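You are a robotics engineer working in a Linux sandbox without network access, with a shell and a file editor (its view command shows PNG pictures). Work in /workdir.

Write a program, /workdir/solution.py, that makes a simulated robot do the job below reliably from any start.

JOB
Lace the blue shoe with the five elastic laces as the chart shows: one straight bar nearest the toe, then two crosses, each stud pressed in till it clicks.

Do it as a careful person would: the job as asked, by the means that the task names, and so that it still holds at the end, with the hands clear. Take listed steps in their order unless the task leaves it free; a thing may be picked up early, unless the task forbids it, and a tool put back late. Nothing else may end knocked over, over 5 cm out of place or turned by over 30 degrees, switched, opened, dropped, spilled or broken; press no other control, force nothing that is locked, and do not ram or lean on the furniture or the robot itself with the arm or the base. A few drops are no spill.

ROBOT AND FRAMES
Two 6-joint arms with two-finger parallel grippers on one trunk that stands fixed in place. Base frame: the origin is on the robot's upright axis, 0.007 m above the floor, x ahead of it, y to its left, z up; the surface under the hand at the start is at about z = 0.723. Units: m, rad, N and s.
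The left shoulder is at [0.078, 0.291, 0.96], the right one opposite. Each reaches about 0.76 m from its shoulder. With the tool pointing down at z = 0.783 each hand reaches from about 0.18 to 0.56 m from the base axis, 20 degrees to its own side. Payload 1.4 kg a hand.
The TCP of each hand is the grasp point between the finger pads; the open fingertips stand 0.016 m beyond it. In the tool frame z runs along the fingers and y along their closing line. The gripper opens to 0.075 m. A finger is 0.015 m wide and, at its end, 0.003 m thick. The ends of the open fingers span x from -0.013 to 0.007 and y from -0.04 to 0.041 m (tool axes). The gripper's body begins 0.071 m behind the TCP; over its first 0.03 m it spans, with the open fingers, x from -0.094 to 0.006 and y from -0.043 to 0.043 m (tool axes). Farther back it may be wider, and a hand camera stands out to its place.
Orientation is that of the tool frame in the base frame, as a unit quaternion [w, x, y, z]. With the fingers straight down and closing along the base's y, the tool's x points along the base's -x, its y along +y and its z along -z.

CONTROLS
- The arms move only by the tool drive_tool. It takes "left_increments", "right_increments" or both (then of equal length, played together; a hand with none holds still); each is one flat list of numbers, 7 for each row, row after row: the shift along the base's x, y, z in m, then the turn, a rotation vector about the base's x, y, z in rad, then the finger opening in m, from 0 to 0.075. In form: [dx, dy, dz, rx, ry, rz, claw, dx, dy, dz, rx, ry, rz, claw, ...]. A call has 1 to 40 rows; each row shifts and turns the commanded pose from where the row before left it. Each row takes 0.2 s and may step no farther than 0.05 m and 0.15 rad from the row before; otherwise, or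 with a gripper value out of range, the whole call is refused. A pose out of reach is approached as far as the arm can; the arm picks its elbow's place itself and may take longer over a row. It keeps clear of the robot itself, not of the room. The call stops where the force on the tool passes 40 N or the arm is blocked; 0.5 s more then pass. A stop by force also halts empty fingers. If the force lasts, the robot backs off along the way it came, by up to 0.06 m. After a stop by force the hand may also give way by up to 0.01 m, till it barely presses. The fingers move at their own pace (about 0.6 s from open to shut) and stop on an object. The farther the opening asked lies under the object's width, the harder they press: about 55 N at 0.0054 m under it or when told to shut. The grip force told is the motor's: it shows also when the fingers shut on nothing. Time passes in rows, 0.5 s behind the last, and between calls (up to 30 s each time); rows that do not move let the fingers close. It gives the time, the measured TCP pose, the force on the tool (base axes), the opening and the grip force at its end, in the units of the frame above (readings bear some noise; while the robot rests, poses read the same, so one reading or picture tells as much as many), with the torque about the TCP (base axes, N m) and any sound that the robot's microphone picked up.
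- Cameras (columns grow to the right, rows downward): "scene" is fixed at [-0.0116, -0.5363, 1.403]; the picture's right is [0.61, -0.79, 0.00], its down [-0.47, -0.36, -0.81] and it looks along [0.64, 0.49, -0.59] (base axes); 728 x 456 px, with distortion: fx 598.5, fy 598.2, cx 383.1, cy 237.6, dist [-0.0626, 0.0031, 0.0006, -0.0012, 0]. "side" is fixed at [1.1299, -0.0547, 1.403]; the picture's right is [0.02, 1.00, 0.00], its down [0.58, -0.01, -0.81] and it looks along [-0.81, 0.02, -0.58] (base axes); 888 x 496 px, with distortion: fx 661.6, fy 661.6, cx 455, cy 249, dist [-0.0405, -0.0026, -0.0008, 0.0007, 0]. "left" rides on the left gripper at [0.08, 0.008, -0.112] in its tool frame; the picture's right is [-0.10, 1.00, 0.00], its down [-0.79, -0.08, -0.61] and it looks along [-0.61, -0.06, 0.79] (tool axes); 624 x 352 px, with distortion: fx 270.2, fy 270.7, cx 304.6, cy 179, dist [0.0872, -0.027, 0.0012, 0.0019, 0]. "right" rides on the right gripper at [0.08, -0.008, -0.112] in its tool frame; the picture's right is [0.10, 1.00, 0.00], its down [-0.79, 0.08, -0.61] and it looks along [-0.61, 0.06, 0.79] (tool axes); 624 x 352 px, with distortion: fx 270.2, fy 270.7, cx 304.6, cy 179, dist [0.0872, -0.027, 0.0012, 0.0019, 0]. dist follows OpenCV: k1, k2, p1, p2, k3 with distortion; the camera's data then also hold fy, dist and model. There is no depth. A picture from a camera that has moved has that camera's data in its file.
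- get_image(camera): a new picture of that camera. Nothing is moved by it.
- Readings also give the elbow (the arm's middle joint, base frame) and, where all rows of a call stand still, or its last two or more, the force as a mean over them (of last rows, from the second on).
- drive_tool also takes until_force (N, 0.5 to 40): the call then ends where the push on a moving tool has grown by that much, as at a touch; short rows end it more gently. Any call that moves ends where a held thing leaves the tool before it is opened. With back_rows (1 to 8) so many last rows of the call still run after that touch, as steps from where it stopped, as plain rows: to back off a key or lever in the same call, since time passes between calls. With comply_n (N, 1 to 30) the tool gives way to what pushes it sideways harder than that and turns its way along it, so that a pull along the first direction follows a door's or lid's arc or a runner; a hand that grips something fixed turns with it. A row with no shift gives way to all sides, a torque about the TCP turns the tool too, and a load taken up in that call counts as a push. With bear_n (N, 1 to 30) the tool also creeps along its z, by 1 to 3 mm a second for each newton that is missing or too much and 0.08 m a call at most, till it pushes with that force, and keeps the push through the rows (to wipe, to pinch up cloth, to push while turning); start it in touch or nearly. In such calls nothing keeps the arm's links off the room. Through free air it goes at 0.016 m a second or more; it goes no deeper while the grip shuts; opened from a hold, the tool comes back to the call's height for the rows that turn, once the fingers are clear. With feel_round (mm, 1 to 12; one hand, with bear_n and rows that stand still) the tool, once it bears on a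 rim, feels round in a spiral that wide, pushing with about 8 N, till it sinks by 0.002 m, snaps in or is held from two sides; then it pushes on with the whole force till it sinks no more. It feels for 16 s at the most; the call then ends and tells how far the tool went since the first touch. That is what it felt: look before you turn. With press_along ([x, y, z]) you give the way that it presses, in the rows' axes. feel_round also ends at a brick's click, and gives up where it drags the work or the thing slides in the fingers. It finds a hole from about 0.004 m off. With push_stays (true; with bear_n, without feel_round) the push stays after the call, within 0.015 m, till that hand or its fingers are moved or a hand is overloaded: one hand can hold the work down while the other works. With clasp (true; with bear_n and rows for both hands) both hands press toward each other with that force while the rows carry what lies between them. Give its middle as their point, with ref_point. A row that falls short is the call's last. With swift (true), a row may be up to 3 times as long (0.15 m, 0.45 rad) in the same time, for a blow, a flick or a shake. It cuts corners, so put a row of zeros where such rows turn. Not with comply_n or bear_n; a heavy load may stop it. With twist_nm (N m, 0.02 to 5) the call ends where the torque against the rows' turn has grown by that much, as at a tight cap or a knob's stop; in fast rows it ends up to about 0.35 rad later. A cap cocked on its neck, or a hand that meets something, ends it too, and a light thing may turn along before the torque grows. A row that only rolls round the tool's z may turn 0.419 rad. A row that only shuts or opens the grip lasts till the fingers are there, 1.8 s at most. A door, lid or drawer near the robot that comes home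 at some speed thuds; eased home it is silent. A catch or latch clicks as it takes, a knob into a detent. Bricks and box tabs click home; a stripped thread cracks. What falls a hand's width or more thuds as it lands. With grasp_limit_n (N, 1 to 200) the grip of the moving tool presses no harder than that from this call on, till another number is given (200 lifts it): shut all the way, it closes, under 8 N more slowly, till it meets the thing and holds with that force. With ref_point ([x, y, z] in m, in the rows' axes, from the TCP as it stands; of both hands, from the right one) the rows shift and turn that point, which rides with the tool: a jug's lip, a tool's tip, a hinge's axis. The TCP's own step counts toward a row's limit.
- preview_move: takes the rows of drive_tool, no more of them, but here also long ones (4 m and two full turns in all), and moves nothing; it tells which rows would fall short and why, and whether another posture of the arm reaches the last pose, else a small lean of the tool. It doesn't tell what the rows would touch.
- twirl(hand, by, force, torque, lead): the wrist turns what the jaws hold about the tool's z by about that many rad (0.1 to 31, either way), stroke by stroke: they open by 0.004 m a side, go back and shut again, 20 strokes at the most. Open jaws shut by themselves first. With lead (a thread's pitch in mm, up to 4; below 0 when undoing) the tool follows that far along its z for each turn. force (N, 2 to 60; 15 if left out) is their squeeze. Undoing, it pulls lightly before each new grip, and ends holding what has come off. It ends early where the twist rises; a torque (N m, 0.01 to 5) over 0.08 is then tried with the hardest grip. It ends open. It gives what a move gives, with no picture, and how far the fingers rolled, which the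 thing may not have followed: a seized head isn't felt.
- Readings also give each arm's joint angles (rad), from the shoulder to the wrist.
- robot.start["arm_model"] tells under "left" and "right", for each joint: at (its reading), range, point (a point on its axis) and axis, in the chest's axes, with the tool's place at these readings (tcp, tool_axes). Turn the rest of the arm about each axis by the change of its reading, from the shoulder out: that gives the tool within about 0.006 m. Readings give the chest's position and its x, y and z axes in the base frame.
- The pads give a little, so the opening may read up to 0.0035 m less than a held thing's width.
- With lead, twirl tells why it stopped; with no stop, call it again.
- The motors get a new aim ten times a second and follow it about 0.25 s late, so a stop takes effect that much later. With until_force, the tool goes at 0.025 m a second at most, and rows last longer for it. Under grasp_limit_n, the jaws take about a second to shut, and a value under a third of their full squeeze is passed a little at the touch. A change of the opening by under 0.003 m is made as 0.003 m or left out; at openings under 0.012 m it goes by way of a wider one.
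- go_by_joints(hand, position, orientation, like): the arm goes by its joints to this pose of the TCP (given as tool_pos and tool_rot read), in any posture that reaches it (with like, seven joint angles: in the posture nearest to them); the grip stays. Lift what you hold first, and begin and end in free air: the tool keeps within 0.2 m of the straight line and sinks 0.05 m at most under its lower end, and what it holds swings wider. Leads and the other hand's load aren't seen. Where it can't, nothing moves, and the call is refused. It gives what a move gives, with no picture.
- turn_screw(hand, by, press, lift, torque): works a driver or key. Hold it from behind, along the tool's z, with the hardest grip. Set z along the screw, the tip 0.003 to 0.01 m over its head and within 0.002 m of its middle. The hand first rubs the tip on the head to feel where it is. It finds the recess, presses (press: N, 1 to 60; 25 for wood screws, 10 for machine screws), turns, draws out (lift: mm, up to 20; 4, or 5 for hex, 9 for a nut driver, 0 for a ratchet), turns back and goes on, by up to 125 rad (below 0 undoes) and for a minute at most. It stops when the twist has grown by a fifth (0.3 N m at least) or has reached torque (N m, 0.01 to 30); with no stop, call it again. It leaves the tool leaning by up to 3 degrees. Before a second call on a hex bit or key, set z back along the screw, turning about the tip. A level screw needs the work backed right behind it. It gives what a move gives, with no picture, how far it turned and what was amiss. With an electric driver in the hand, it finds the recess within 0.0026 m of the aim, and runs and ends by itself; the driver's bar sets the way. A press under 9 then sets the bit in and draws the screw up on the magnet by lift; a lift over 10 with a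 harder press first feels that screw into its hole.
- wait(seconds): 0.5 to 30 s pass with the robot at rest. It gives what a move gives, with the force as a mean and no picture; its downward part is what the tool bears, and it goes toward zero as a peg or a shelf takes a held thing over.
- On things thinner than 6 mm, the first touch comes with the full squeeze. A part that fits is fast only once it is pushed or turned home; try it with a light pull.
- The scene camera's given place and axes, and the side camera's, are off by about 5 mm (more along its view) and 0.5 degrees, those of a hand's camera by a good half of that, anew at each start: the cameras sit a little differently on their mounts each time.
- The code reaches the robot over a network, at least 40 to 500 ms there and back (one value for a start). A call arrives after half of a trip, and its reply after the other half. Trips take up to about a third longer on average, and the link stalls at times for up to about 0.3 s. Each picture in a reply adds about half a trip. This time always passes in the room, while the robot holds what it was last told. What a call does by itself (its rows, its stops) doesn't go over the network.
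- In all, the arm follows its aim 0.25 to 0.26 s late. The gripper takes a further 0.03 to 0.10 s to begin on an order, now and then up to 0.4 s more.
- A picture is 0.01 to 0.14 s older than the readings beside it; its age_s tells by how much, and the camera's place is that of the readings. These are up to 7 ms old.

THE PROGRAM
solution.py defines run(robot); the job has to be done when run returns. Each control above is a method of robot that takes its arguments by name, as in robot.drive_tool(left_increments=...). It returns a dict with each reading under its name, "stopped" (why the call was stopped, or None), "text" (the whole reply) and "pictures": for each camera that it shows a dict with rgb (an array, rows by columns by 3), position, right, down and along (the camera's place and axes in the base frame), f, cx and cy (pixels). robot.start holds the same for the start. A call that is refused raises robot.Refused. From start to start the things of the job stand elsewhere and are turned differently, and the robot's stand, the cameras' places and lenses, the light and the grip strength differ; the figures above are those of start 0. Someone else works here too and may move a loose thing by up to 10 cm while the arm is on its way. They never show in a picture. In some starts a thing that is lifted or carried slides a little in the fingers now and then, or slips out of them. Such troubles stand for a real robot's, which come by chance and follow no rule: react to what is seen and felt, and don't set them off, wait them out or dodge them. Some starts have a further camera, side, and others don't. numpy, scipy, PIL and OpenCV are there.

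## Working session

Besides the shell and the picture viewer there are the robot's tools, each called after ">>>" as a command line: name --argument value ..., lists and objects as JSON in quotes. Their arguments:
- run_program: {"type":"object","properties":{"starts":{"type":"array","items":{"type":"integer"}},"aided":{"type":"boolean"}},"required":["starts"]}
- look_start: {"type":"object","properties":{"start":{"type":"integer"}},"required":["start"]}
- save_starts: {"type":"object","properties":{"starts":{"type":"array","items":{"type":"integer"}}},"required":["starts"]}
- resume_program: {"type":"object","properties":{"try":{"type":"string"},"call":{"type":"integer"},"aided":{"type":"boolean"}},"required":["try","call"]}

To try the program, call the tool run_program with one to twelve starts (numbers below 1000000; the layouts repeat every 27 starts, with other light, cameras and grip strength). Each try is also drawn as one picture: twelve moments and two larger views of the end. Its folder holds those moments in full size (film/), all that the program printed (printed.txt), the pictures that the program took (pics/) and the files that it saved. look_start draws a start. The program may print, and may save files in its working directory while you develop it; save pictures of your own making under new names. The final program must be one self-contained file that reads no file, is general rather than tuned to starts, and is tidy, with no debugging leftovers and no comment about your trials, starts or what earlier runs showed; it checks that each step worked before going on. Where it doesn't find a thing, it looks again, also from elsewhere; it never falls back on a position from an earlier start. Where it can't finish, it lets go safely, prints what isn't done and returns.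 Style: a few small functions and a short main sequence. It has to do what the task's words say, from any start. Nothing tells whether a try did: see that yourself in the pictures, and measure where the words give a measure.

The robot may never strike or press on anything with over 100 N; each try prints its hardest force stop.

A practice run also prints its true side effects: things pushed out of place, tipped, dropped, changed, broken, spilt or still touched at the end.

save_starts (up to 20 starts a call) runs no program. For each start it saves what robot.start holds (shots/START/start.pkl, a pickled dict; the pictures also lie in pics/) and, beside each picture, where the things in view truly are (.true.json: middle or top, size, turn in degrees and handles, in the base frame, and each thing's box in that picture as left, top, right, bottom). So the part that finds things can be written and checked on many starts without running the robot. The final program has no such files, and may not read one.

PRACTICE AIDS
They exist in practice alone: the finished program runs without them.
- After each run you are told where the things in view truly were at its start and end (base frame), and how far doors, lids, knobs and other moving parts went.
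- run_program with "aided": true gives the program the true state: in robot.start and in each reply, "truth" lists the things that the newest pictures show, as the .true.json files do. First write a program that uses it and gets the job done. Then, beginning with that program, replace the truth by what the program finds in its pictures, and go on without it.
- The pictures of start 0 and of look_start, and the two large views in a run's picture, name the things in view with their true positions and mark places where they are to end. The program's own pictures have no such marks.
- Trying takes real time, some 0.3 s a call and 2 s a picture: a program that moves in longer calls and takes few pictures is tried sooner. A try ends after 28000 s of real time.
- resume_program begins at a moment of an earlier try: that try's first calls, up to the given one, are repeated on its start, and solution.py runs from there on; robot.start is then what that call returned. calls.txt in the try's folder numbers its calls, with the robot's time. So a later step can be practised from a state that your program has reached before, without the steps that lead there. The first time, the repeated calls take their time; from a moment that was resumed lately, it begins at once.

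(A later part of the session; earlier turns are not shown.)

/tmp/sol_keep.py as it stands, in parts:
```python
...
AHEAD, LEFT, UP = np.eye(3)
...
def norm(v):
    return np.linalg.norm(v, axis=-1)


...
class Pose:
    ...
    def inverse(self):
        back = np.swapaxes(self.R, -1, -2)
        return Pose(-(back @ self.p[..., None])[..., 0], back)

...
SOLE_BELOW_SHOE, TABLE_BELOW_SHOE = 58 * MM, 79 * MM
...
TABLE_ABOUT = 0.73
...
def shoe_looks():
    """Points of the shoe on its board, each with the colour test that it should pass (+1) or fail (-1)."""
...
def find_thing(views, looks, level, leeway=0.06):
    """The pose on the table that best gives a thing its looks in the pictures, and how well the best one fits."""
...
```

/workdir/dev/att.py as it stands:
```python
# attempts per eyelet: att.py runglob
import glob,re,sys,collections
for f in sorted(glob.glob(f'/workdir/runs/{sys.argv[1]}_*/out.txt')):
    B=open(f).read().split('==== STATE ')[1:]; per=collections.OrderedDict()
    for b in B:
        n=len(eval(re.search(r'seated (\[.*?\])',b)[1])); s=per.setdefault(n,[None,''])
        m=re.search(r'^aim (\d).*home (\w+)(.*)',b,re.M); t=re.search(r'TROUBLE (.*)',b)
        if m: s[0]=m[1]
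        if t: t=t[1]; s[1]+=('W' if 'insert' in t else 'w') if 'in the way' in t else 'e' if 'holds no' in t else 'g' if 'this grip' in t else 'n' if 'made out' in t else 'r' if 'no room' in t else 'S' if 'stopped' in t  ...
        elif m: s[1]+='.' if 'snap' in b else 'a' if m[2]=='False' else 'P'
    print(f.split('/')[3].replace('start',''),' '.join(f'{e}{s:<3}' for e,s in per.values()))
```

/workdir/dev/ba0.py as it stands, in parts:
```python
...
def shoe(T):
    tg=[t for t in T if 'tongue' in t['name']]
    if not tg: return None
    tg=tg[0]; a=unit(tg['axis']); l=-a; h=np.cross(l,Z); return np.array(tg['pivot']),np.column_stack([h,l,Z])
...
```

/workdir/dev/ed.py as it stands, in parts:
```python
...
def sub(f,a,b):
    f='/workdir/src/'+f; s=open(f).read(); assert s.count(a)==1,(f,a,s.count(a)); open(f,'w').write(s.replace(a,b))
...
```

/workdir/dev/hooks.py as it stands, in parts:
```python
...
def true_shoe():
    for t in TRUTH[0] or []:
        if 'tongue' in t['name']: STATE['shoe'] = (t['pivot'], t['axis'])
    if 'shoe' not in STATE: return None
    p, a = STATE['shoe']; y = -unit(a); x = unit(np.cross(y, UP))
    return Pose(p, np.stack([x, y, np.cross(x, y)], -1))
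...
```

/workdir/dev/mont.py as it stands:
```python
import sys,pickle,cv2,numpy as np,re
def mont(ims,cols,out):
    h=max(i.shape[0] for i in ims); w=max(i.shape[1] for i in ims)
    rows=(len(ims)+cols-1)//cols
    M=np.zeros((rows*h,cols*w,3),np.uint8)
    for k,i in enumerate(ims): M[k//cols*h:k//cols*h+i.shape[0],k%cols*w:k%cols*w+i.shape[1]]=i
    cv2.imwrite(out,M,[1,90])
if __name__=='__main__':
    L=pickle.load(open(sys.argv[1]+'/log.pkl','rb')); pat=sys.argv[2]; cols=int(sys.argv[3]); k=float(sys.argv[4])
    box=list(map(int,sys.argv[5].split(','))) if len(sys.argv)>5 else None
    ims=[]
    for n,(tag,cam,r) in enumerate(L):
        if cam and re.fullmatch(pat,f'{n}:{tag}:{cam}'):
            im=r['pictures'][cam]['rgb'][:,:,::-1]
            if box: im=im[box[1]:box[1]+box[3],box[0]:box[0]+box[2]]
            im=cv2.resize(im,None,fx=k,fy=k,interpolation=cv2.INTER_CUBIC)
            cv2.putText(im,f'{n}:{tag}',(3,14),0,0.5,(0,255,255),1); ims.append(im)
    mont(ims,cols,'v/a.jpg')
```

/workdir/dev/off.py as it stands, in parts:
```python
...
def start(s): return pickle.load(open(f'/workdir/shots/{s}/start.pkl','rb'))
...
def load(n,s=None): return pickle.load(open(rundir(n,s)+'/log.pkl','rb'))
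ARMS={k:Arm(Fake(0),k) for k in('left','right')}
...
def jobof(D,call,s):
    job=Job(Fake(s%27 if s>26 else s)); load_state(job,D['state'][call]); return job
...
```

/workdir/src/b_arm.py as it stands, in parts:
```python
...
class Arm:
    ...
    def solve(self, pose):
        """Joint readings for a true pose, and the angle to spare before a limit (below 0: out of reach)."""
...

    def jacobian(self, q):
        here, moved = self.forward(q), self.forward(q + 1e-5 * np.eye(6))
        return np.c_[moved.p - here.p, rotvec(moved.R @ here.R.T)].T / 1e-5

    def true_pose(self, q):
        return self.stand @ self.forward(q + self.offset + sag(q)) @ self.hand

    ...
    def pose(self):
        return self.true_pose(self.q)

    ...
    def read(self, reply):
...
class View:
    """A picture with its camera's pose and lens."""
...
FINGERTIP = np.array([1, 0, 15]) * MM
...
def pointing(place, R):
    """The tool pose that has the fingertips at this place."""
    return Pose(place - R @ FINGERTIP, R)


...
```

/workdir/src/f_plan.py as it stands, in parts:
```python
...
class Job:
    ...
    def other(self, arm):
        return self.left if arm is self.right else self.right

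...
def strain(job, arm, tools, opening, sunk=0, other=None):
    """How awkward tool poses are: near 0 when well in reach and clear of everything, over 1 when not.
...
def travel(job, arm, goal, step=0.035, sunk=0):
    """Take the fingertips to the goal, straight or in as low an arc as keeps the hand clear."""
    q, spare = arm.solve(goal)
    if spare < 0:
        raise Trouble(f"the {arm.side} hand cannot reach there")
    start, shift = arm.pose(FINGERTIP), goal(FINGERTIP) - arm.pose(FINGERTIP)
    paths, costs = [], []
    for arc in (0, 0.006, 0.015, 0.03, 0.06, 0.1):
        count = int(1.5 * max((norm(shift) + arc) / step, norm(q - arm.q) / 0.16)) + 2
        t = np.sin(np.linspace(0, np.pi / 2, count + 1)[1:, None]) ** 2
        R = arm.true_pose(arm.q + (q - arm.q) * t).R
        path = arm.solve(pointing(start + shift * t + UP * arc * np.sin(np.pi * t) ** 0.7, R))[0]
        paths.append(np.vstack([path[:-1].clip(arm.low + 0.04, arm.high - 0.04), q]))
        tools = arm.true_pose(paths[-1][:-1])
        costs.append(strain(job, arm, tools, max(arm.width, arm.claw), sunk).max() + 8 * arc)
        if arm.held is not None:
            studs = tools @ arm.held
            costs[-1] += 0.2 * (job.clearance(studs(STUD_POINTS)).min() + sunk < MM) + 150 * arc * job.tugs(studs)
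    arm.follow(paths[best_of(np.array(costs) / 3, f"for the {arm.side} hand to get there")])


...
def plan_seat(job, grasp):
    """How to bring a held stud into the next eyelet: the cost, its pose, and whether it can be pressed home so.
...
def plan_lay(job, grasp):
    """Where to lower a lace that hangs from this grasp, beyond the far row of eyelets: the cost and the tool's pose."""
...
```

```bash
cd /workdir && cat src/d_stud.py src/e_find.py; cat dev/ed.py dev/st.py dev/lv.py dev/lo.py
```

```text
# ---------------------------------------------------------------- studs in pictures

ZOOM = 3


class Patch:
    """A part of a picture as two maps: the distance to anything orange, and to an edge of it."""

    def __init__(self, view, point, reach):
        self.view, self.size = view, view.pixel_size(point)
        half = int(reach / self.size) + 1
        self.corner = view.project(point).round() - half
        rgb = cv2.getRectSubPix(view.rgb, (2 * half + 1,) * 2, tuple(self.corner + half))
        rgb = blur(cv2.resize(rgb, None, fx=ZOOM, fy=ZOOM, interpolation=cv2.INTER_CUBIC), 1.6)
        self.to_orange = self.distances(warm(rgb))
        lines = cv2.Canny(rgb.clip(0, 255).astype(np.uint8), 10, 20, L2gradient=True) > 0
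        self.to_edge = blur(self.distances(lines & (self.to_orange < self.size)), 0.7)

    def distances(self, mask):
        return cv2.distanceTransform((~mask).astype(np.uint8), cv2.DIST_L2, 5).clip(0, 999) * self.size / ZOOM

    def lookup(self, points):
        pixels = (self.view.project(points) - self.corner + 0.5) * ZOOM - 0.5
        pixels = pixels.clip(0, len(self.to_edge) - 1)
        return sample(self.to_edge, pixels), sample(self.to_orange, pixels, 0)


def stud_outline(stud, eye):
    """Points on the edges of studs as seen from `eye`, and the weight of each as evidence."""
    sight = unit(stud.p - eye)
    along = dot(sight, stud.z)[..., None]
    across, facing_eye = np.sqrt(1 - along ** 2), Pose(stud.p, axes(stud.z, -np.sign(along) * sight))
    arc = (circle(HEAD_RADIUS - BEVEL, 18) + UP * (HEAD_HALF - BEVEL))[np.arange(-4, 5)]
    sides = grid([0], [BEVEL - HEAD_RADIUS, HEAD_RADIUS - BEVEL], [-3 * MM, 0, 3 * MM])
    head = facing_eye(np.r_[arc, -arc, sides])
    rims = np.r_[arc * [1, 1, -1], arc * [-1, 1, 1]] * 1.11

    def aside(points):
        offset = points - stud.p[..., None, :]
        return offset - sight[..., None, :] * dot(offset, sight[..., None, :])[..., None]

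    peg = np.r_[grid([0], [-PEG_RADIUS, PEG_RADIUS], [7 * MM, 8.7 * MM]), [PEG_TIP] * 2]
    cord = stud(grid(MM * np.array([8, 10, 12]), [0], [CORD_LEVEL]))
    flank = CORD_RADIUS * unit(np.cross(stud.x, sight))[..., None, :]
    cord_shows = 0.7 * np.clip(norm(aside(cord)) / MM - 7, 0, 1)
    peg_shows = np.clip(((peg[:, 2] - HEAD_HALF) * across - HEAD_RADIUS * abs(along)) / MM - 0.5, 0, 1)
    apart = np.minimum(3 * across, 1)
    inner = 0.5 * apart * np.minimum(3 * abs(along), 1) * np.ones(9)
    weights = [np.ones(18) + 0 * along, apart * np.ones(6), inner * (along > 0), inner * (along < 0),
               peg_shows, cord_shows, cord_shows]
    points = [head + BEVEL * unit(aside(head)), facing_eye(np.r_[rims, peg]), cord + flank, cord - flank]
    return np.concatenate(points, -2), np.concatenate(weights, -1)


def stud_score(stud, patches, shows=lambda points: 1, strict=1.5):
    """How well studs in these poses match the pictures; about 1 for a stud in plain view."""
    total = 0
    for patch in patches:
        points, weights = stud_outline(stud, patch.view.pose.p)
        to_edge, to_orange = patch.lookup(points)
        match = 1.2 / (1 + (to_edge / (0.6 * MM)) ** 2) - 0.2 - np.clip(to_orange / MM - 0.5, 0, strict)
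        total = total + dot(match, weights * shows(points)) / 26
    return total / len(patches)


def fit_stud(views, guess, shift, spin, **options):
    """The stud's pose within about `shift` and `spin` (along its own axes) of the guess, and its score."""
    patches = [Patch(view, guess.p, 0.02 + 2 * np.max(shift)) for view in views]
    spread = np.r_[shift * np.ones(3), spin * np.ones(3)]

    def placed(x):
        return guess @ Pose().nudged(x * spread)

    def score(x):
        return stud_score(placed(x), patches, **options) - 0.01 * dot(x, x)

    x, _ = anneal(score, np.random.default_rng(0).normal(size=(4000, 6)), 0.4)
    return placed(x), stud_score(placed(x), patches, **options)


def refind(view, stud, least=0.2, reach=5 * MM):
    """The stud shifted across the line of sight to where the picture shows it."""
    steps = np.linspace(-reach, reach, 41)
    tries = stud + grid(steps, steps, [0]) @ axes(stud.p - view.pose.p, view.pose.x).T
    scores = stud_score(tries, [Patch(view, stud.p, 0.025)], strict=0.3)
    best = np.argmax(scores - (norm(tries.p - stud.p) / 0.012) ** 2)
    note_draw(view, tries[best])
    note("refind", (tries.p[best] - stud.p) @ view.pose.R * 1e3, scores[best])
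    if scores[best] < least:
        raise Trouble("the stud is not where it was")
    return tries[best]


def spots(views, places, known=(), least=0.25):
    """Up to four places where the pictures agree on a stud's head other than the known ones, the clearest first."""
    total = 0
    for view in views:
        r, g, b = np.moveaxis(blur(view.rgb, 1), -1, 0)
        image, hidden = np.clip(np.minimum(r - g, 2 * (g - b)) / (r + 30), 0, 1), np.zeros(r.shape)
        for head in known:
            cv2.fillConvexPoly(hidden, cv2.convexHull(view.project(head).round().astype(np.int32)), 1)
        pixels, size = view.project(places)[:, None], view.pixel_size(places)[:, None, None]
        inner, outer = (pixels + circle(radius, 12)[:, :2] / size for radius in (4.8 * MM, 8.5 * MM))
        filled = np.sort(sample(image, inner, 0), 1)[:, :4].mean(1)
        around = np.sort(sample(image * (1 - hidden), outer, 0), 1)[:, 3:9].mean(1)
        total += np.sqrt(np.maximum(filled - around, 0)) * (1 - 0.6 * sample(hidden, inner, 0).mean(1)) / len(views)
    found = []
    while total.max() > least and len(found) < 4:
        note("spot", places[total.argmax()] * 1e3, total.max())
        found.append(places[total.argmax()])
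        total[norm(places - found[-1]) < 0.012] = 0
    return found


def fit_any_way(views, near):
    """The pose of a stud that lies any way round near a place, and its score."""
    patches = [Patch(view, near, 0.025) for view in views]
    tips = np.repeat(sphere(300), 8, 0)
    tries = Pose(near, axes(tips, np.random.default_rng(0).normal(size=tips.shape)))
    scores, found = stud_score(tries, patches), []
    for _ in range(8):
        guess = tries[scores.argmax()]
        scores[tips @ guess.z > 0.75] = -np.inf
        found.append(fit_stud(views, guess, 1.5 * MM, [0.35, 0.35, 1.5]))
    note("find_stud", [(s.z.round(1).tolist(), round(float(c), 2)) for s, c in sorted(found, key=lambda f: -f[1])[:5]])
    return max(found, key=lambda pair: pair[1] - 0.04 * pair[0].z @ UP)


def find_stud(views, near):
    """The same, done a second time with each camera shifted a little so that the pictures agree."""
    stud, _ = fit_any_way(views, near)
    return fit_any_way([view.at(view.pose + (stud.p - refind(view, stud, -np.inf, 1.8 * MM).p)) for view in views], stud.p)


# ---------------------------------------------------------------- finding the shoe and the holder

# Holder frame: origin amid the studs' heads, x along the laces. Lace k has the studs k and k + 5.
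HOLDER_STUDS = Pose(grid([-0.031, 0.031], 0.042 * np.arange(-2, 3), [0]),
                    axes(-UP, np.repeat([AHEAD, -AHEAD], 5, 0)))
TABLE_BELOW_HOLDER = 20 * MM
TABLE_ABOUT = 0.73


def blue(rgb):
    r, g, b = np.moveaxis(rgb, -1, 0)
    return (b > 1.15 * r) & (b > 1.05 * g)


def grey(rgb):
    r, g, b = np.moveaxis(rgb, -1, 0)
    return (rgb.max(-1) < 135) & (g < 1.1 * np.maximum(r, b)) & (np.ptp(rgb, axis=-1) < 0.4 * g)


def warm(rgb):
    r, g, b = np.moveaxis(rgb, -1, 0)
    return (r > 1.15 * g + 3) & (r > 1.5 * b + 4)


def orange(rgb):
    r, g, b = np.moveaxis(rgb, -1, 0)
    return warm(rgb) & (g > 1.3 * b)


def shoe_looks():
    """Points of the shoe on its board, each with the colour test that it should pass (+1) or fail (-1)."""
    angle = np.arange(10) * 10 * DEG
    half = np.stack(np.broadcast_arrays(UPPER_X[:, None], UPPER_RADIUS * np.sin(angle),
                                        UPPER_RADIUS * np.cos(angle) - 0.025), -1)[1:-1, 1::3].reshape(-1, 3)
    along = np.linspace(-0.09, 0.21, 9)
    return [(np.r_[half, half * [1, -1, 1]], blue, 1), (grid(along, [-0.072, 0.072], [-0.058]), warm, 1),
            (grid(along, [-0.125, 0.125], [-0.079]), blue, -1), (grid(along, [-0.125, 0.125], [-0.079]), warm, -1)]


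def holder_looks(laces):
    """The same for the holder with these laces in it."""
    across = HOLDER_STUDS.p[laces, 1]
    between = grid([-0.04, 0, 0.03], 0.042 * np.array([-2.4, -1.5, -0.5, 0.5, 1.5, 2.4]), [-0.006])
    return [(grid([-0.034, -0.028, 0.028, 0.034], np.r_[across - 0.003, across + 0.003], [0]), orange, 1),
            (between, grey, 0.7), (between, warm, -0.5), (grid([-0.08], [-0.08, 0, 0.08], [-0.02]), grey, -0.2),
            (grid([-0.03, 0.03], [-0.135, 0.135], [-0.02]), grey, -0.3)]


def find_thing(views, looks, level, leeway=0.06):
    """The pose on the table that best gives a thing its looks in the pictures, and how well the best one fits."""
    maps = [[blur(test(view.rgb), 1.2) for _, test, _ in looks] for view in views]

    def placed(x):
        return slid(Pose([0, 0, level]), x)

    def matches(x):
        return np.maximum(0, [sum(weight * sample(image, view.project(placed(x)(points)), 0).mean(-1)
                                  for image, (points, _, weight) in zip(images, looks))
                              for view, images in zip(views, maps)])

    tries = grid(np.arange(0.25, 0.8, 0.008), np.arange(-0.6, 0.6, 0.008), [0], np.arange(-1, 1.01, 0.125))
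    x, _ = anneal(lambda x: (matches(x) ** 2).sum(0) - (x[:, 2] / leeway) ** 2, tries,
                  [0.006, 0.006, leeway / 15, 0.06])
    return placed(x), matches(x).max()


def find_heads(view, holder, studs, span):
    """The holder's studs that show near their expected places: {number: pixel}."""
    thickness = cv2.distanceTransform(warm(blur(view.rgb, 0.6)).astype(np.uint8), cv2.DIST_L2, 5) - 0.8
    thickness *= thickness > 0.7 * cv2.dilate(thickness, np.ones((15, 15)))
    places, found = holder(HOLDER_STUDS.p), []
    for k in studs:
        cores = thickness * view.pixel_size(places[k]) > 4.3 * MM
        centres = cv2.connectedComponentsWithStats(cores.astype(np.uint8))[3][1:]
        found += [(k, *centre) for centre in centres if norm(centre - view.project(places[k])) < span]
    return agreeing(found, view.project(places), span)


import re
def sub(f,a,b):
    f='/workdir/src/'+f; s=open(f).read(); assert s.count(a)==1,(f,a,s.count(a)); open(f,'w').write(s.replace(a,b))
def func(f,name,new):
    f='/workdir/src/'+f; s=open(f).read()
    if not s.endswith('\n\n\n'): s=s.rstrip('\n')+'\n\n\n'
    m=re.search(r'^def %s\(.*?\n\n\n'%name,s,re.S|re.M); assert m,name
    open(f,'w').write(s[:m.start()]+(new.strip('\n')+'\n\n\n' if new.strip() else '')+s[m.end():])
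def meth(f,name,new):
    f='/workdir/src/'+f; s=open(f).read()
    m=re.search(r'^    def %s\(.*?\n\n(?=    def |    @|\n)'%name,s,re.S|re.M); assert m,name
    open(f,'w').write(s[:m.start()]+(new.strip('\n')+'\n\n' if new.strip() else '')+s[m.end():])
# usage: st.py run[:start] call  -> prints python defining SAVED
import sys,pickle,glob,base64
a=sys.argv[1].split(':'); d=glob.glob(f'/workdir/runs/{int(a[0]):03d}_*'+(f'start{a[1]}' if len(a)>1 else ''))[0]
st=pickle.load(open(d+'/log.pkl','rb'))['state'][int(sys.argv[2])]
print("import base64,pickle\nSAVED=pickle.loads(base64.b64decode(%r))"%base64.b64encode(pickle.dumps(st)))
# lv.py run:start calls... : first views of find_loose / aim views after each state call
exec(open('/workdir/dev/off.py').read())
a=sys.argv[1].split(':'); D=load(*a); ims=[]
for c in sys.argv[2:]:
    c,k=(c.split('+')+[0])[:2]; job=jobof(D,int(c),int(a[1])); e=[e for e in D['log'] if e['call']>int(c) and 'q' in e][int(k)]; v=viewof(e)
    S=[]
    if e.get('draw') and 'check_shoe' not in e['tag']:
        p,R,sp,sR=e['draw'][0]; S=[v.pose@Pose(p,R).inverse()@Pose(sp,sR)]
    im=drawstud(v,S,0.042,at=job.shoe(EYELETS.p[job.to_do[0]]*[0.9,0.2,1]))
    cv2.putText(im,f"{e['call']} {e['tag'][:18]}",(3,14),0,0.45,(0,255,255),1); ims.append(im)
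mont(ims,min(len(ims),5),'v/a.jpg')
# first loose pose per second stud, mirrored so that the anchor is at -y
import glob,re,sys,collections,numpy as np
R=collections.defaultdict(list)
for f in sorted(glob.glob(f'/workdir/runs/{sys.argv[1]}_*/out.txt')):
    B=open(f).read().split('==== STATE ')[1:]; seen=set()
    for b in B:
        S=eval(re.search(r'seated (\[.*?\])',b)[1]); n=len(S)
        L=re.findall(r'^loose \[(.*?)\] \[(.*?)\] \[(.*?)\] (\S+)',b,re.M)
        if n%2 and L and n not in seen:
            seen.add(n); m=np.array([1,-1 if S[0]==5 else 1,1]); p,z,x=[np.array(v.split(),float)*m for v in L[-1][:3]]
            k=sum(len(eval(re.search(r'seated (\[.*?\])',c)[1]))==n and 'loose' in c for c in B)
            R[n].append('%s%s(%.0f %.0f %.0f|%.1f %.1f %.1f)x%d'%(f.split('/')[3][1:].replace('start',''),'m'*(S[0]==5),*p,*z,k))
for n in sorted(R): print(n,' '.join(R[n]).replace('0.','.'))
```

```bash
cd /workdir && python dev/lo.py "04[3-6]"; python dev/att.py "04[3-6]"; cat dev/off.py
```

```text
1 43_33(-5 37 10|-.5 -.3 -.8)x1 43_39m(3 39 12|-.6 -.3 -.8)x1 43_41(-5 38 10|-.5 -.3 -.8)x1 43_42(-1 38 11|-.5 -.4 -.8)x6 43_43m(-2 39 11|-.6 -.4 -.7)x1 43_44m(1 39 12|-.6 -.3 -.8)x1 43_45m(15 39 16|-.4 -.2 -.9)x1 43_46m(10 39 14|-.5 -.2 -.9)x1 46_42(-13 35 7|1.0 .2 .1)x2 46_45m(-4 37 11|-.5 -.3 -.8)x1 46_46m(-6 37 10|-.6 -.5 -.6)x1 46_47m(-4 38 10|-.4 -.3 -.8)x2 46_48(-5 37 10|-.4 -.3 -.8)x1 46_49m(-6 37 10|-.6 -.5 -.7)x1 46_51m(-3 37 9|-.9 -.4 -.1)x2 46_52(-1 38 11|-.5 -.3 -.8)x1 46_53m(-5 38 10|-.5 -.4 -.8)x1 46_54m(-5 38 9|-.5 -.4 -.8)x1 46_55m(-1 39 11|-.6 -.4 -.8)x1
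3 43_33(21 33 22|.4 .2 -.9)x1 43_39m(29 35 25|-.4 -.2 -.9)x1 43_41(32 35 25|-.3 -.2 -.9)x1 43_43m(29 38 23|-.6 -.4 -.7)x2 43_44m(19 35 21|-.5 -.6 -.7)x1 43_46m(33 35 27|-.3 -.1 -.9)x1 46_42(19 34 19|1.0 .1 .2)x2 46_45m(27 34 25|-.2 -.1 -1.0)x1 46_46m(26 34 25|-.2 -.1 -1.0)x1 46_47m(29 34 25|-.4 -.2 -.9)x1 46_48(24 36 21|-.6 -.6 -.6)x2 46_49m(17 33 22|-.4 -.5 -.8)x1 46_51m(27 35 24|-.5 -.3 -.8)x1 46_52(22 35 21|-.5 -.6 -.6)x2 46_53m(15 34 20|-.5 -.6 -.7)x1 46_54m(24 36 21|-.5 -.6 -.6)x2 46_55m(28 35 24|-.5 -.3 -.8)x1
5 43_33(28 37 21|-.6 -.6 -.6)x2 43_39m(28 38 23|-.5 -.5 -.7)x2 43_41(31 35 22|-.9 -.2 -.2)x2 43_43m(30 36 21|-1.0 -.2 -.1)x2 43_44m(27 37 22|-.6 -.6 -.6)x2 43_46m(29 36 21|-1.0 -.3 -.1)x2 46_42(10 35 15|1.0 .2 .1)x2 46_45m(30 35 23|-1.0 -.2 -.1)x2 46_46m(27 36 23|-.6 -.6 -.6)x2 46_47m(32 34 23|-1.0 -.2 -.2)x2 46_48(28 37 21|-.6 -.5 -.6)x3 46_49m(30 36 20|-1.0 -.3 -.1)x2 46_51m(31 35 23|-1.0 -.2 -.1)x2 46_52(29 37 22|-.6 -.5 -.6)x3 46_53m(28 36 23|-.6 -.5 -.6)x1 46_54m(29 37 22|-.6 -.5 -.7)x2 46_55m(30 36 24|-.6 -.5 -.6)x2
7 43_33(61 33 36|-.3 -.2 -.9)x1 43_39m(65 33 37|-.6 -.2 -.8)x2 43_41(64 33 35|-.5 -.3 -.8)x1 43_43m(70 34 35|-1.0 -.1 -.0)x2 43_44m(65 34 37|-.5 -.3 -.8)x2 46_42(57 32 36|.6 -.2 -.8)x1 46_45m(43 2 28|.4 .9 .0)x12 46_46m(64 34 37|-.6 -.3 -.8)x1 46_47m(70 33 35|-1.0 -.1 .1)x3 46_48(52 32 36|.7 -.2 -.7)x1 46_49m(64 33 37|-.4 -.2 -.9)x1 46_51m(70 32 35|-1.0 -.1 .0)x3 46_52(58 33 38|.4 -.4 -.8)x1 46_53m(66 34 34|-1.0 -.1 .1)x3 46_54m(66 33 36|-.4 -.2 -.9)x1 46_55m(66 32 35|-.9 -.3 .2)x3
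9 43_33(60 35 31|1.0 -.0 .2)x6 43_39m(67 33 37|-.7 -.5 -.6)x2 43_41(64 30 40|.8 -.6 .1)x6 43_43m(67 34 37|-.7 -.5 -.5)x2 43_44m(66 34 38|-.7 -.5 -.6)x2 46_42(61 35 32|-.4 -.3 -.9)x2 46_46m(70 32 36|-1.0 -.1 -.0)x2 46_47m(70 33 35|-1.0 -.1 .1)x3 46_48(60 36 32|-.5 -.3 -.8)x2 46_49m(70 32 36|-1.0 -.1 -.0)x3 46_51m(67 33 38|-.7 -.5 -.5)x2 46_52(63 30 40|.8 -.6 .1)x9 46_53m(66 34 33|-1.0 -.0 -.1)x3 46_54m(67 34 37|-.7 -.4 -.6)x2 46_55m(66 34 37|-.7 -.5 -.6)x2
043_33 0.   5.   2.   6.   1.   7a.  4.   8.   3.   9eggwa.
043_39 5.   0.   7.   1.   6.   2a.  9.   3a.  8.   4a. 
043_41 0.   5.   2.   6.   1.   7a.  4.   8.   3.   9wwwwa.
043_42 0.   5.PPPPP
043_43 5.   0.   7.   1a.  6.   2a.  9.   3a.  8.   4a. 
043_44 5.   0.   7.   1.   6.   2a.  9.   3a.  8.   4a. 
043_45 5.   0.   Nonerrr
043_46 5.   0.   7.   1.   6.   2a.  9PWSSSnn
045_46 
046_42 0.   5a.  2.   6a.  1.   7a.  4e.  8.   3.   9a. 
046_45 5.   0.   7.   1.   6.   2a.  9P.  3WwaraWwWggwe
046_46 5.   0.   7.   1.   6.   2a.  9.   3.   8.   4a. 
046_47 5.   0P.  7.   1.   6.   2a.  9.   3aa. 8n.  4ga.
046_48 0.   5.   2.   6P.  1.   7aP. 4.   8.   3.   9a. 
046_49 5.   0.   7.   1.   6.   2a.  9.   3.   8.   4ga.
046_50 
046_51 5.   0a.  7.   1.   6.   2a.  9.   3aa. 8.   4a. 
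046_52 0.   5.   2.   6a.  1.   7ea. 4.   8.   3.   NonewweSwerrr
046_53 5.   0.   7.   1.   6.   2.   9.   3aa. 8.   4ga.
046_54 5.   0.   7.   1a.  6.   2a.  9.   3.   8.   4a. 
046_55 5.   0.   7.   1.   6.   2a.  9.   3aa. 8.   4a. 
import sys,json,glob,re
sys.path.insert(0,'/workdir/dev')
def run(r): pass
for _f in sorted(glob.glob('/workdir/src/*.py')): exec(compile(open(_f).read(),_f,'exec'))
exec(open('/workdir/dev/hooks.py').read())
from mont import mont
def start(s): return pickle.load(open(f'/workdir/shots/{s}/start.pkl','rb'))
class Fake:
    def __init__(s,n): s.start=start(n)
def rundir(n,s=None): return glob.glob(f'/workdir/runs/{int(n):03d}_*'+(f'start{s}' if s is not None else ''))[0]
def load(n,s=None): return pickle.load(open(rundir(n,s)+'/log.pkl','rb'))
ARMS={k:Arm(Fake(0),k) for k in('left','right')}
def viewof(e):
    p=dict(e['pic']); p['rgb']=cv2.imdecode(p['rgb'],1); v=View(p)
    if 'q' in e: v.q=e['q']; v.tool=Pose(*e['tool']) if 'tool' in e else Pose(*e.get('lean',()))@ARMS[e['cam']].forward(e['q']+e['offset'])@Pose(e.get('shift',np.zeros(3))); v.pose=v.tool@Pose(*e['mount']); v.width=e['width']
    return v
def drawstud(view,studs,reach=0.022,k=6,edges=False,at=None):
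    at=studs[0].p if at is None else at
    half=int(reach/view.pixel_size(at)); c=view.project(at).round()-half; k=300/(2*half+1) if k is None or k==6 else k
    im=cv2.resize(cv2.getRectSubPix(view.rgb,(2*half+1,)*2,tuple(c+half)),None,fx=k,fy=k,interpolation=cv2.INTER_CUBIC).clip(0,255).astype(np.uint8)[:,:,::-1].copy()
    if edges:
        P=Patch(view,at,(half-0.5)*view.pixel_size(at)); m=cv2.resize(P.to_edge,im.shape[:2])<P.size*0.22; im[m]=(255,255,255)
    for s,col in zip(studs,[(0,255,0),(255,0,255),(255,255,0)]):
        pts,w=stud_outline(s,view.pose.p)
        for p,ww in zip((view.project(pts)-c+0.5)*k-0.5,w):
            if ww>0.1: cv2.circle(im,tuple((p*8).astype(int)),10,col,-1,cv2.LINE_AA,3)
    return im
def jobof(D,call,s):
    job=Job(Fake(s%27 if s>26 else s)); load_state(job,D['state'][call]); return job
def gname(g): 
    th=np.arctan2(-g.z[0],g.z[2]); R=turn(LEFT*th)@g.R; return 'phi %d th %d'%(round(np.arctan2(R[1,0],R[0,0])/DEG),round(th/DEG))
```

```bash
cd /workdir && cat > /tmp/a.py <<'E'
exec(open('/workdir/dev/off.py').read())
for run_,s in [(46,52),(46,48),(46,42),(43,41),(43,33),(46,46),(46,47),(46,49),(46,51),(46,53),(46,54),(46,55)]:
    D=load(run_,s)
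    for c,st in D['state'].items():
        if len(st['seated']) in (8,) and st['right'][1]['held'] is not None:
            job=jobof(D,c,s); job.laid=False; job.right.width=job.left.width=0.01
            cost,tool=plan_lay(job,job.right.held)
            m=np.array([1,-1 if job.order[0]==5 else 1,1])
            st_=job.shoe.inverse()@tool@job.right.held
            c2,seat_,_=plan_seat(job,job.right.held); se=job.shoe.inverse()@seat_
            print(run_,s,c,len(job.seated),'m'*(job.order[0]==5),round(cost,2),'lay z',st_.z*m,'x',st_.x*m,'seat x',se.x*m,'base',job.shoe.inverse()(job.right.base)*m)
E
python /tmp/a.py; python dev/lv.py 46:52 507 520 520+1 520+2 520+3
```

```text
Traceback (most recent call last):
  File "/tmp/a.py", line 5, in <module>
    if len(st['seated']) in (8,) and st['right'][1]['held'] is not None:
           ~~^^^^^^^^^^
TypeError: tuple indices must be integers or slices, not str
```

View /workdir/v/a.jpg

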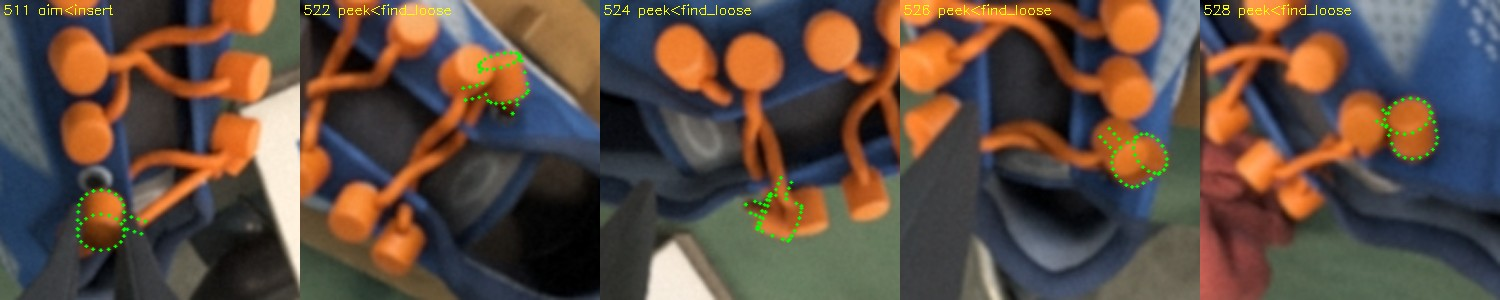

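```bash
cd /workdir && sed -i "s/        if len(st\['seated'\])/        if c!='shoe' and len(st['seated'])/" /tmp/a.py && python /tmp/a.py
```

```text
46 52 507 8  0.21 lay z [ 0.37 -0.   -0.93] x [0.52 0.83 0.21] seat x [0.2  0.78 0.59] base [-0.42  0.02  0.15]
46 48 539 8  0.21 lay z [ 0.37  0.   -0.93] x [0.52 0.83 0.21] seat x [0.2  0.78 0.59] base [-0.42  0.04  0.15]
46 42 546 8  0.12 lay z [ 0.2  -0.   -0.98] x [0.57 0.82 0.11] seat x [0.2  0.78 0.59] base [-0.34  0.03  0.15]
43 41 468 8  0.21 lay z [ 0.37  0.   -0.93] x [0.52 0.83 0.21] seat x [0.2  0.78 0.59] base [-0.37 -0.    0.14]
43 33 462 8  0.3 lay z [ 0.51 -0.   -0.86] x [0.45 0.85 0.27] seat x [0.2  0.78 0.59] base [-0.44  0.03  0.14]
46 46 476 8 m 0.2 lay z [ 0.2  -0.   -0.98] x [0.57 0.82 0.11] seat x [0.2  0.78 0.59] base [-0.38  0.03  0.15]
46 47 611 8 m 0.21 lay z [ 0.37  0.   -0.93] x [0.52 0.83 0.21] seat x [0.2  0.78 0.59] base [-0.36  0.01  0.15]
46 49 487 8 m 0.21 lay z [ 0.37 -0.   -0.93] x [0.52 0.83 0.21] seat x [0.2  0.78 0.59] base [-0.38  0.    0.15]
46 51 576 8 m 0.31 lay z [ 0.51 -0.   -0.86] x [0.45 0.85 0.27] seat x [0.2  0.78 0.59] base [-0.43  0.    0.15]
46 53 522 8 m 0.14 lay z [ 0.2  -0.   -0.98] x [0.57 0.82 0.11] seat x [0.2  0.78 0.59] base [-0.34  0.01  0.14]
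46 54 504 8 m 0.21 lay z [ 0.37 -0.   -0.93] x [0.52 0.83 0.21] seat x [0.2  0.78 0.59] base [-0.39  0.    0.16]
46 55 538 8 m 0.15 lay z [ 0.2   0.   -0.98] x [0.57 0.82 0.11] seat x [0.2  0.78 0.59] base [-0.39  0.01  0.15]
```

```bash
cd /workdir && cat > dev/yw.py <<'E'
# true yaw minus nominal at the last PEG line of each seating of an anchor
import glob,re,sys,collections,numpy as np
R=collections.defaultdict(list)
for f in sorted(glob.glob(f'/workdir/runs/{sys.argv[1]}_*/out.txt')):
    B=open(f).read().split('==== STATE ')[1:]
    for b in B:
        S=eval(re.search(r'seated (\[.*?\])',b)[1]); n=len(S)
        a=re.search(r'^aim (\d).*turn \[(.*?)\]',b,re.M); P=re.findall(r'yaw (\S+) of (\S+)',b)
        if a and P and n%2==0:
            w=lambda p:(float(p[0])-float(p[1])+90)%180-90
            R[int(a[1])].append('%s:%.0f/%.0f(%.0f)'%(f.split('/')[3][9:],w(P[0]),w(P[-1]),float(a[2].split()[2])))
for n in sorted(R): print(n,' '.join(R[n]))
E
python dev/yw.py "04[36]"; ls start0/pics v | head -30
```

```text
0 33:87/86(0) 41:85/85(0) 42:85/84(0) 42:86/86(0) 48:85/84(0) 52:86/86(0)
1 33:83/82(0) 41:82/81(0) 42:82/81(0) 48:82/82(0) 52:82/82(0)
2 33:86/86(0) 41:82/81(0) 42:87/86(0) 48:87/87(0) 52:89/88(0)
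3 33:84/84(0) 41:84/83(0) 42:83/83(0) 48:82/82(0) 52:84/83(0)
4 33:68/68(0) 41:69/67(0) 42:71/70(0) 48:71/70(0) 52:69/63(0)
5 39:-86/-86(0) 43:-85/-85(0) 44:-86/-86(0) 45:-86/-86(0) 46:-86/-86(0) 45:-87/-87(0) 46:-85/-85(0) 47:-87/-86(0) 49:-87/-86(0) 51:-86/-86(0) 53:-86/-85(0) 54:-87/-87(0) 55:-86/-86(0)
6 39:-78/-78(-0) 43:-80/-79(-0) 44:-78/-78(-0) 46:-82/-81(0) 45:-78/-78(0) 46:-80/-80(0) 47:-81/-81(0) 49:-81/-81(0) 51:-81/-81(0) 53:-82/-81(0) 54:-82/-82(0) 55:-80/-80(0)
7 39:-87/-86(0) 43:-85/-84(0) 44:-88/-88(0) 46:-87/-87(0) 45:-87/-86(0) 46:-87/-86(0) 47:-87/-87(0) 49:-87/-87(0) 51:-88/-88(0) 53:-85/-85(0) 54:-86/-85(0) 55:-87/-87(0)
8 39:-80/-80(0) 43:-82/-81(0) 44:-81/-81(0) 46:-81/-81(0) 47:-80/-80(0) 49:-81/-81(0) 51:-81/-81(0) 53:-81/-80(0) 54:-82/-82(0) 55:-81/-81(0)
9 39:-67/-66(0) 43:-67/-66(0) 44:-66/-64(0) 46:-87/-16(15) 46:-20/-20(-0) 46:-54/-52(15) 45:-67/-66(0) 45:81/82(0) 46:-70/-63(0) 47:-66/-65(0) 49:-67/-65(0) 51:-70/-68(0) 53:-67/-65(0) 54:-67/-66(0) 55:-67/-65(0)
start0/pics:
000_left.json
000_left.png
000_right.json
000_right.png
000_scene.json
000_scene.png
000_side.json
000_side.png

v:
a.jpg
b.jpg
scene0.jpg
scene1.jpg
scene2.jpg
```

```bash
cd /workdir && cat > /tmp/a.py <<'E'
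exec(open('/workdir/dev/off.py').read())
out=[]
for s in range(27):
    f=glob.glob(f'/workdir/shots/{s}/pics/*scene*.true.json')[0]
    T=json.load(open(f)); T=T if isinstance(T,list) else list(T.values())[0]
    TRUTH[0]=T; STATE.pop('shoe',None); sh=true_shoe()
    out.append((s,None if sh is None else sh.inverse()(ARMS['right'].base)[:2].round(2).tolist()))
print(out)
E
python /tmp/a.py; python - <<'E'
import cv2
im=cv2.imread('/workdir/shots/0/pics/000_scene.png'); print(im.shape); cv2.imwrite('/workdir/v/a.jpg',im)
E
```

```text
[(0, None), (1, None), (2, None), (3, None), (4, None), (5, None), (6, None), (7, None), (8, None), (9, None), (10, None), (11, None), (12, None), (13, None), (14, None), (15, None), (16, None), (17, None), (18, None), (19, None), (20, None), (21, None), (22, None), (23, None), (24, None), (25, None), (26, None)]
(456, 728, 3)
```

View /workdir/v/a.jpg

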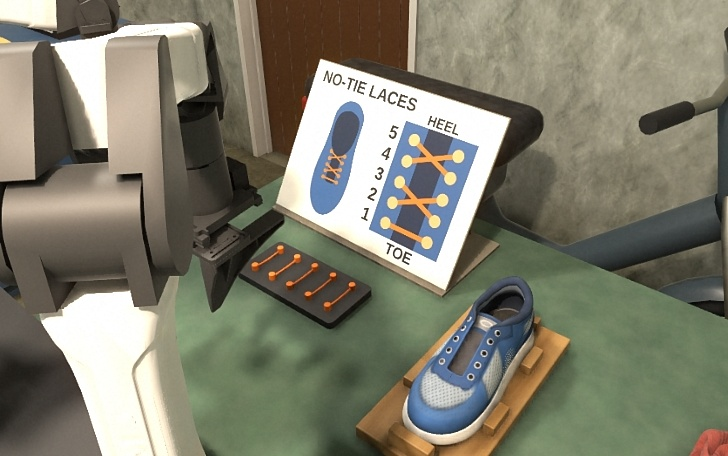

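```bash
cd /workdir && cat > /tmp/a.py <<'E'
exec(open('/workdir/dev/off.py').read())
out=[]
for s in range(27):
    f=glob.glob(f'/workdir/shots/{s}/pics/*scene*.true.json')[0]
    T=json.load(open(f))
    if s==0: print(str(T)[:700])
    T=T if isinstance(T,list) else [v for v in T.values() if isinstance(v,list)][0]
    t=[t for t in T if t['name'].endswith('shoe') or t['name']=='blue shoe'][0]
    b=ARMS['right'].base-np.array(t.get('centre',t.get('middle',t.get('top'))))
    out.append((s,round(norm(b[:2]),2),round((np.degrees(np.arctan2(-b[1],-b[0]))-t['yaw']+45)%90-45)))
print(out)
E
python /tmp/a.py | sed 's/np.float64//g'
```

```text
{'time_s': 0.0, 'things': [{'name': 'orange elastic lace', 'centre': [0.536, 0.136, 0.74], 'corners': [[0.564, 0.136, 0.74], [0.564, 0.136, 0.74], [0.509, 0.136, 0.74], [0.509, 0.136, 0.74]], 'top_z': 0.74, 'box': [258, 252, 279, 266]}, {'name': 'lace stud', 'centre': [0.506, 0.136, 0.74], 'size': [0.012, 0.012, 0.016], 'yaw': -90.0, 'tilt': 0, 'foot_top_z': [0.731, 0.748], 'box': [251, 262, 259, 271]}, {'name': 'lace stud', 'centre': [0.567, 0.136, 0.74], 'size': [0.012, 0.012, 0.016], 'yaw': 90.0, 'tilt': 0, 'foot_top_z': [0.731, 0.748], 'box': [277, 245, 284, 254]}, {'name': 'orange elastic lace', 'centre': [0.537, 0.094, 0.74], 'corners': [[0.564, 0.094, 0.74], [0.564, 0.094, 0.74], [0.5Traceback (most recent call last):
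  File "/tmp/a.py", line 8, in <module>
    t=[t for t in T if t['name'].endswith('shoe') or t['name']=='blue shoe'][0]
      ~~~~~~~~~~~~~~~~~~~~~~~~~~~~~~~~~~~~~~~~~~~~~~~~~~~~~~~~~~~~~~~~~~~~~~^^^
IndexError: list index out of range
```

```bash
cd /workdir && cat > /tmp/a.py <<'E'
exec(open('/workdir/dev/off.py').read())
out=[]
for s in range(27):
    f=glob.glob(f'/workdir/shots/{s}/pics/*scene*.true.json')[0]
    T=json.load(open(f))['things']
    if s==0: print({t['name'] for t in T})
    t=[t for t in T if 'blue' in t['name'] and 'yaw' in t][0]
    b=ARMS['right'].base-np.array(t['centre'])
    out.append((s,round(norm(b[:2]),2),round((np.degrees(np.arctan2(-b[1],-b[0]))-t['yaw']+45)%90-45)))
print(out)
E
python /tmp/a.py | sed 's/np.float64//g'
```

```text
{'orange elastic lace', 'lace holder', 'lace stud'}Traceback (most recent call last):
  File "/tmp/a.py", line 7, in <module>
    t=[t for t in T if 'blue' in t['name'] and 'yaw' in t][0]
      ~~~~~~~~~~~~~~~~~~~~~~~~~~~~~~~~~~~~~~~~~~~~~~~~~~~~^^^
IndexError: list index out of range
```

```bash
cd /workdir && cat > /tmp/a.py <<'E'
exec(open('/workdir/dev/off.py').read())
out=[]
for s in [2,3,4,5,7,8,9,10,11,13]:
    views = [View(p) for p in start(s)["pictures"].values()]
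    sh,_=find_thing(views, shoe_looks(), TABLE_ABOUT + TABLE_BELOW_SHOE)
    out.append((s,sh.inverse()(ARMS['right'].base)[:2].round(2).tolist()))
print(out)
E
time python /tmp/a.py; nproc
```

```text
[(2, [-0.32, -0.22]), (3, [-0.35, -0.03]), (4, [-0.33, 0.03]), (5, [-0.44, -0.07]), (7, [-0.35, 0.07]), (8, [-0.4, 0.1]), (9, [-0.38, -0.07]), (10, [-0.4, 0.04]), (11, [-0.41, 0.07]), (13, [-0.41, -0.02])]
2
real	2m8.197s
user	1m53.201s
sys	0m14.552s
```

```bash
cd /workdir && cp -r src /tmp/src_old && cat > /tmp/e.py <<'E'
exec(open('/workdir/dev/ed.py').read())
sub('b_arm.py','''    def jacobian(self, q):''','''    def reaching(self, path, places):
        """Joint readings near those of a path, and within their limits, that have the fingertips at these places."""
        for _ in range(8):
            tips = self.true_pose(path)(FINGERTIP)[:, None]
            slopes = (self.true_pose(path[:, None] + 1e-5 * np.eye(6))(FINGERTIP) - tips) / 1e-5
            path = path + ((places[:, None] - tips) @ np.linalg.pinv(slopes))[:, 0]
            path = path.clip(self.low + 0.04, self.high - 0.04)
        return path

    def jacobian(self, q):''')
sub('f_plan.py','''        R = arm.true_pose(arm.q + (q - arm.q) * t).R
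        path = arm.solve(pointing(start + shift * t + UP * arc * np.sin(np.pi * t) ** 0.7, R))[0]
        paths.append(np.vstack([path[:-1].clip(arm.low + 0.04, arm.high - 0.04), q]))
''','''        path = arm.reaching(arm.q + (q - arm.q) * t, start + shift * t + UP * arc * np.sin(np.pi * t) ** 0.7)
        paths.append(np.vstack([path[:-1], q]))
''')
E
python /tmp/e.py; cat > dev/tv.py <<'E'
# compare travel variants on recorded moves
exec(open('/workdir/dev/off.py').read())
def cands(job,arm,goal,mode,step=0.035,sunk=0):
    q, spare = arm.solve(goal)
    start, shift = arm.pose(FINGERTIP), goal(FINGERTIP) - arm.pose(FINGERTIP); out=[]
    for arc in (0, 0.006, 0.015, 0.03, 0.06, 0.1):
        count = int(1.5 * max((norm(shift) + arc) / step, norm(q - arm.q) / 0.16)) + 2
        t = np.sin(np.linspace(0, np.pi / 2, count + 1)[1:, None]) ** 2
        P=start + shift * t + UP * arc * np.sin(np.pi * t) ** 0.7; J=arm.q + (q - arm.q) * t
        path=arm.reaching(J,P) if mode else arm.solve(pointing(P, arm.true_pose(J).R))[0].clip(arm.low + 0.04, arm.high - 0.04)
        tools=arm.true_pose(path[:-1])
        out.append((strain(job, arm, tools, max(arm.width, arm.claw), sunk).max() + 8 * arc,arc,norm(tools(FINGERTIP)-P[:-1]).max()*1e3,norm(np.diff(np.vstack([arm.q,path[:-1],q]),axis=0)).max()))
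    return min(out)
R=[]
for s in sys.argv[2:]:
    s=int(s); D=load(sys.argv[1],s); last={}; cs=sorted(c for c in D['state'] if c!='shoe')
    for m in D['mov']:
        p=last.get(m['side']); last[m['side']]=m['q']
        if p is None or m['call']<cs[0] or norm(p-m['q'])<0.5: continue
        job=jobof(D,max(c for c in cs if c<=m['call']),s); arm=getattr(job,m['side']); arm.q=p; arm.width=arm.claw=0.02
        o=job.other(arm); o.q=last.get(o.side,o.q); o.width=0.02
        g=arm.true_pose(m['q']); a,b=cands(job,arm,g,0),cands(job,arm,g,1); R.append(a+b)
        if max(a[0],b[0])>2 or a[2]>3 or b[2]>3 or a[3]>0.3: print(s,m['call'],m['side'],np.array(a),np.array(b))
R=np.array(R); print(len(R),np.median(R,0),np.percentile(R,90,0))
E
python dev/tv.py 46 52 47 | tail -40
```

```text
52 646 right [ 4.24  0.01 40.61  0.15] [ inf 0.   0.   0.16]
52 647 right [4.08 0.   1.5  0.13] [2.28 0.1  0.3  0.14]
52 662 right [ 1.6   0.01 15.08  0.16] [1.48 0.   0.01 0.15]
52 674 right [ 4.1   0.   13.78  0.15] [0.21 0.   0.   0.15]
52 676 right [4.14 0.01 6.57 0.17] [0.21 0.   0.   0.16]
52 711 right [ 4.12  0.   13.9   0.15] [0.24 0.   0.   0.15]
52 713 right [4.14 0.01 6.66 0.17] [0.22 0.   0.   0.16]
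52 825 right [ 4.24  0.01 15.57  0.19] [0.45 0.   0.   0.16]
52 828 right [ 4.33  0.03 25.34  0.17] [0.7  0.03 0.   0.16]
318 [0.05 0.   0.06 0.15 0.05 0.   0.   0.15] [0.3  0.   0.07 0.16 0.25 0.   0.   0.16]
```

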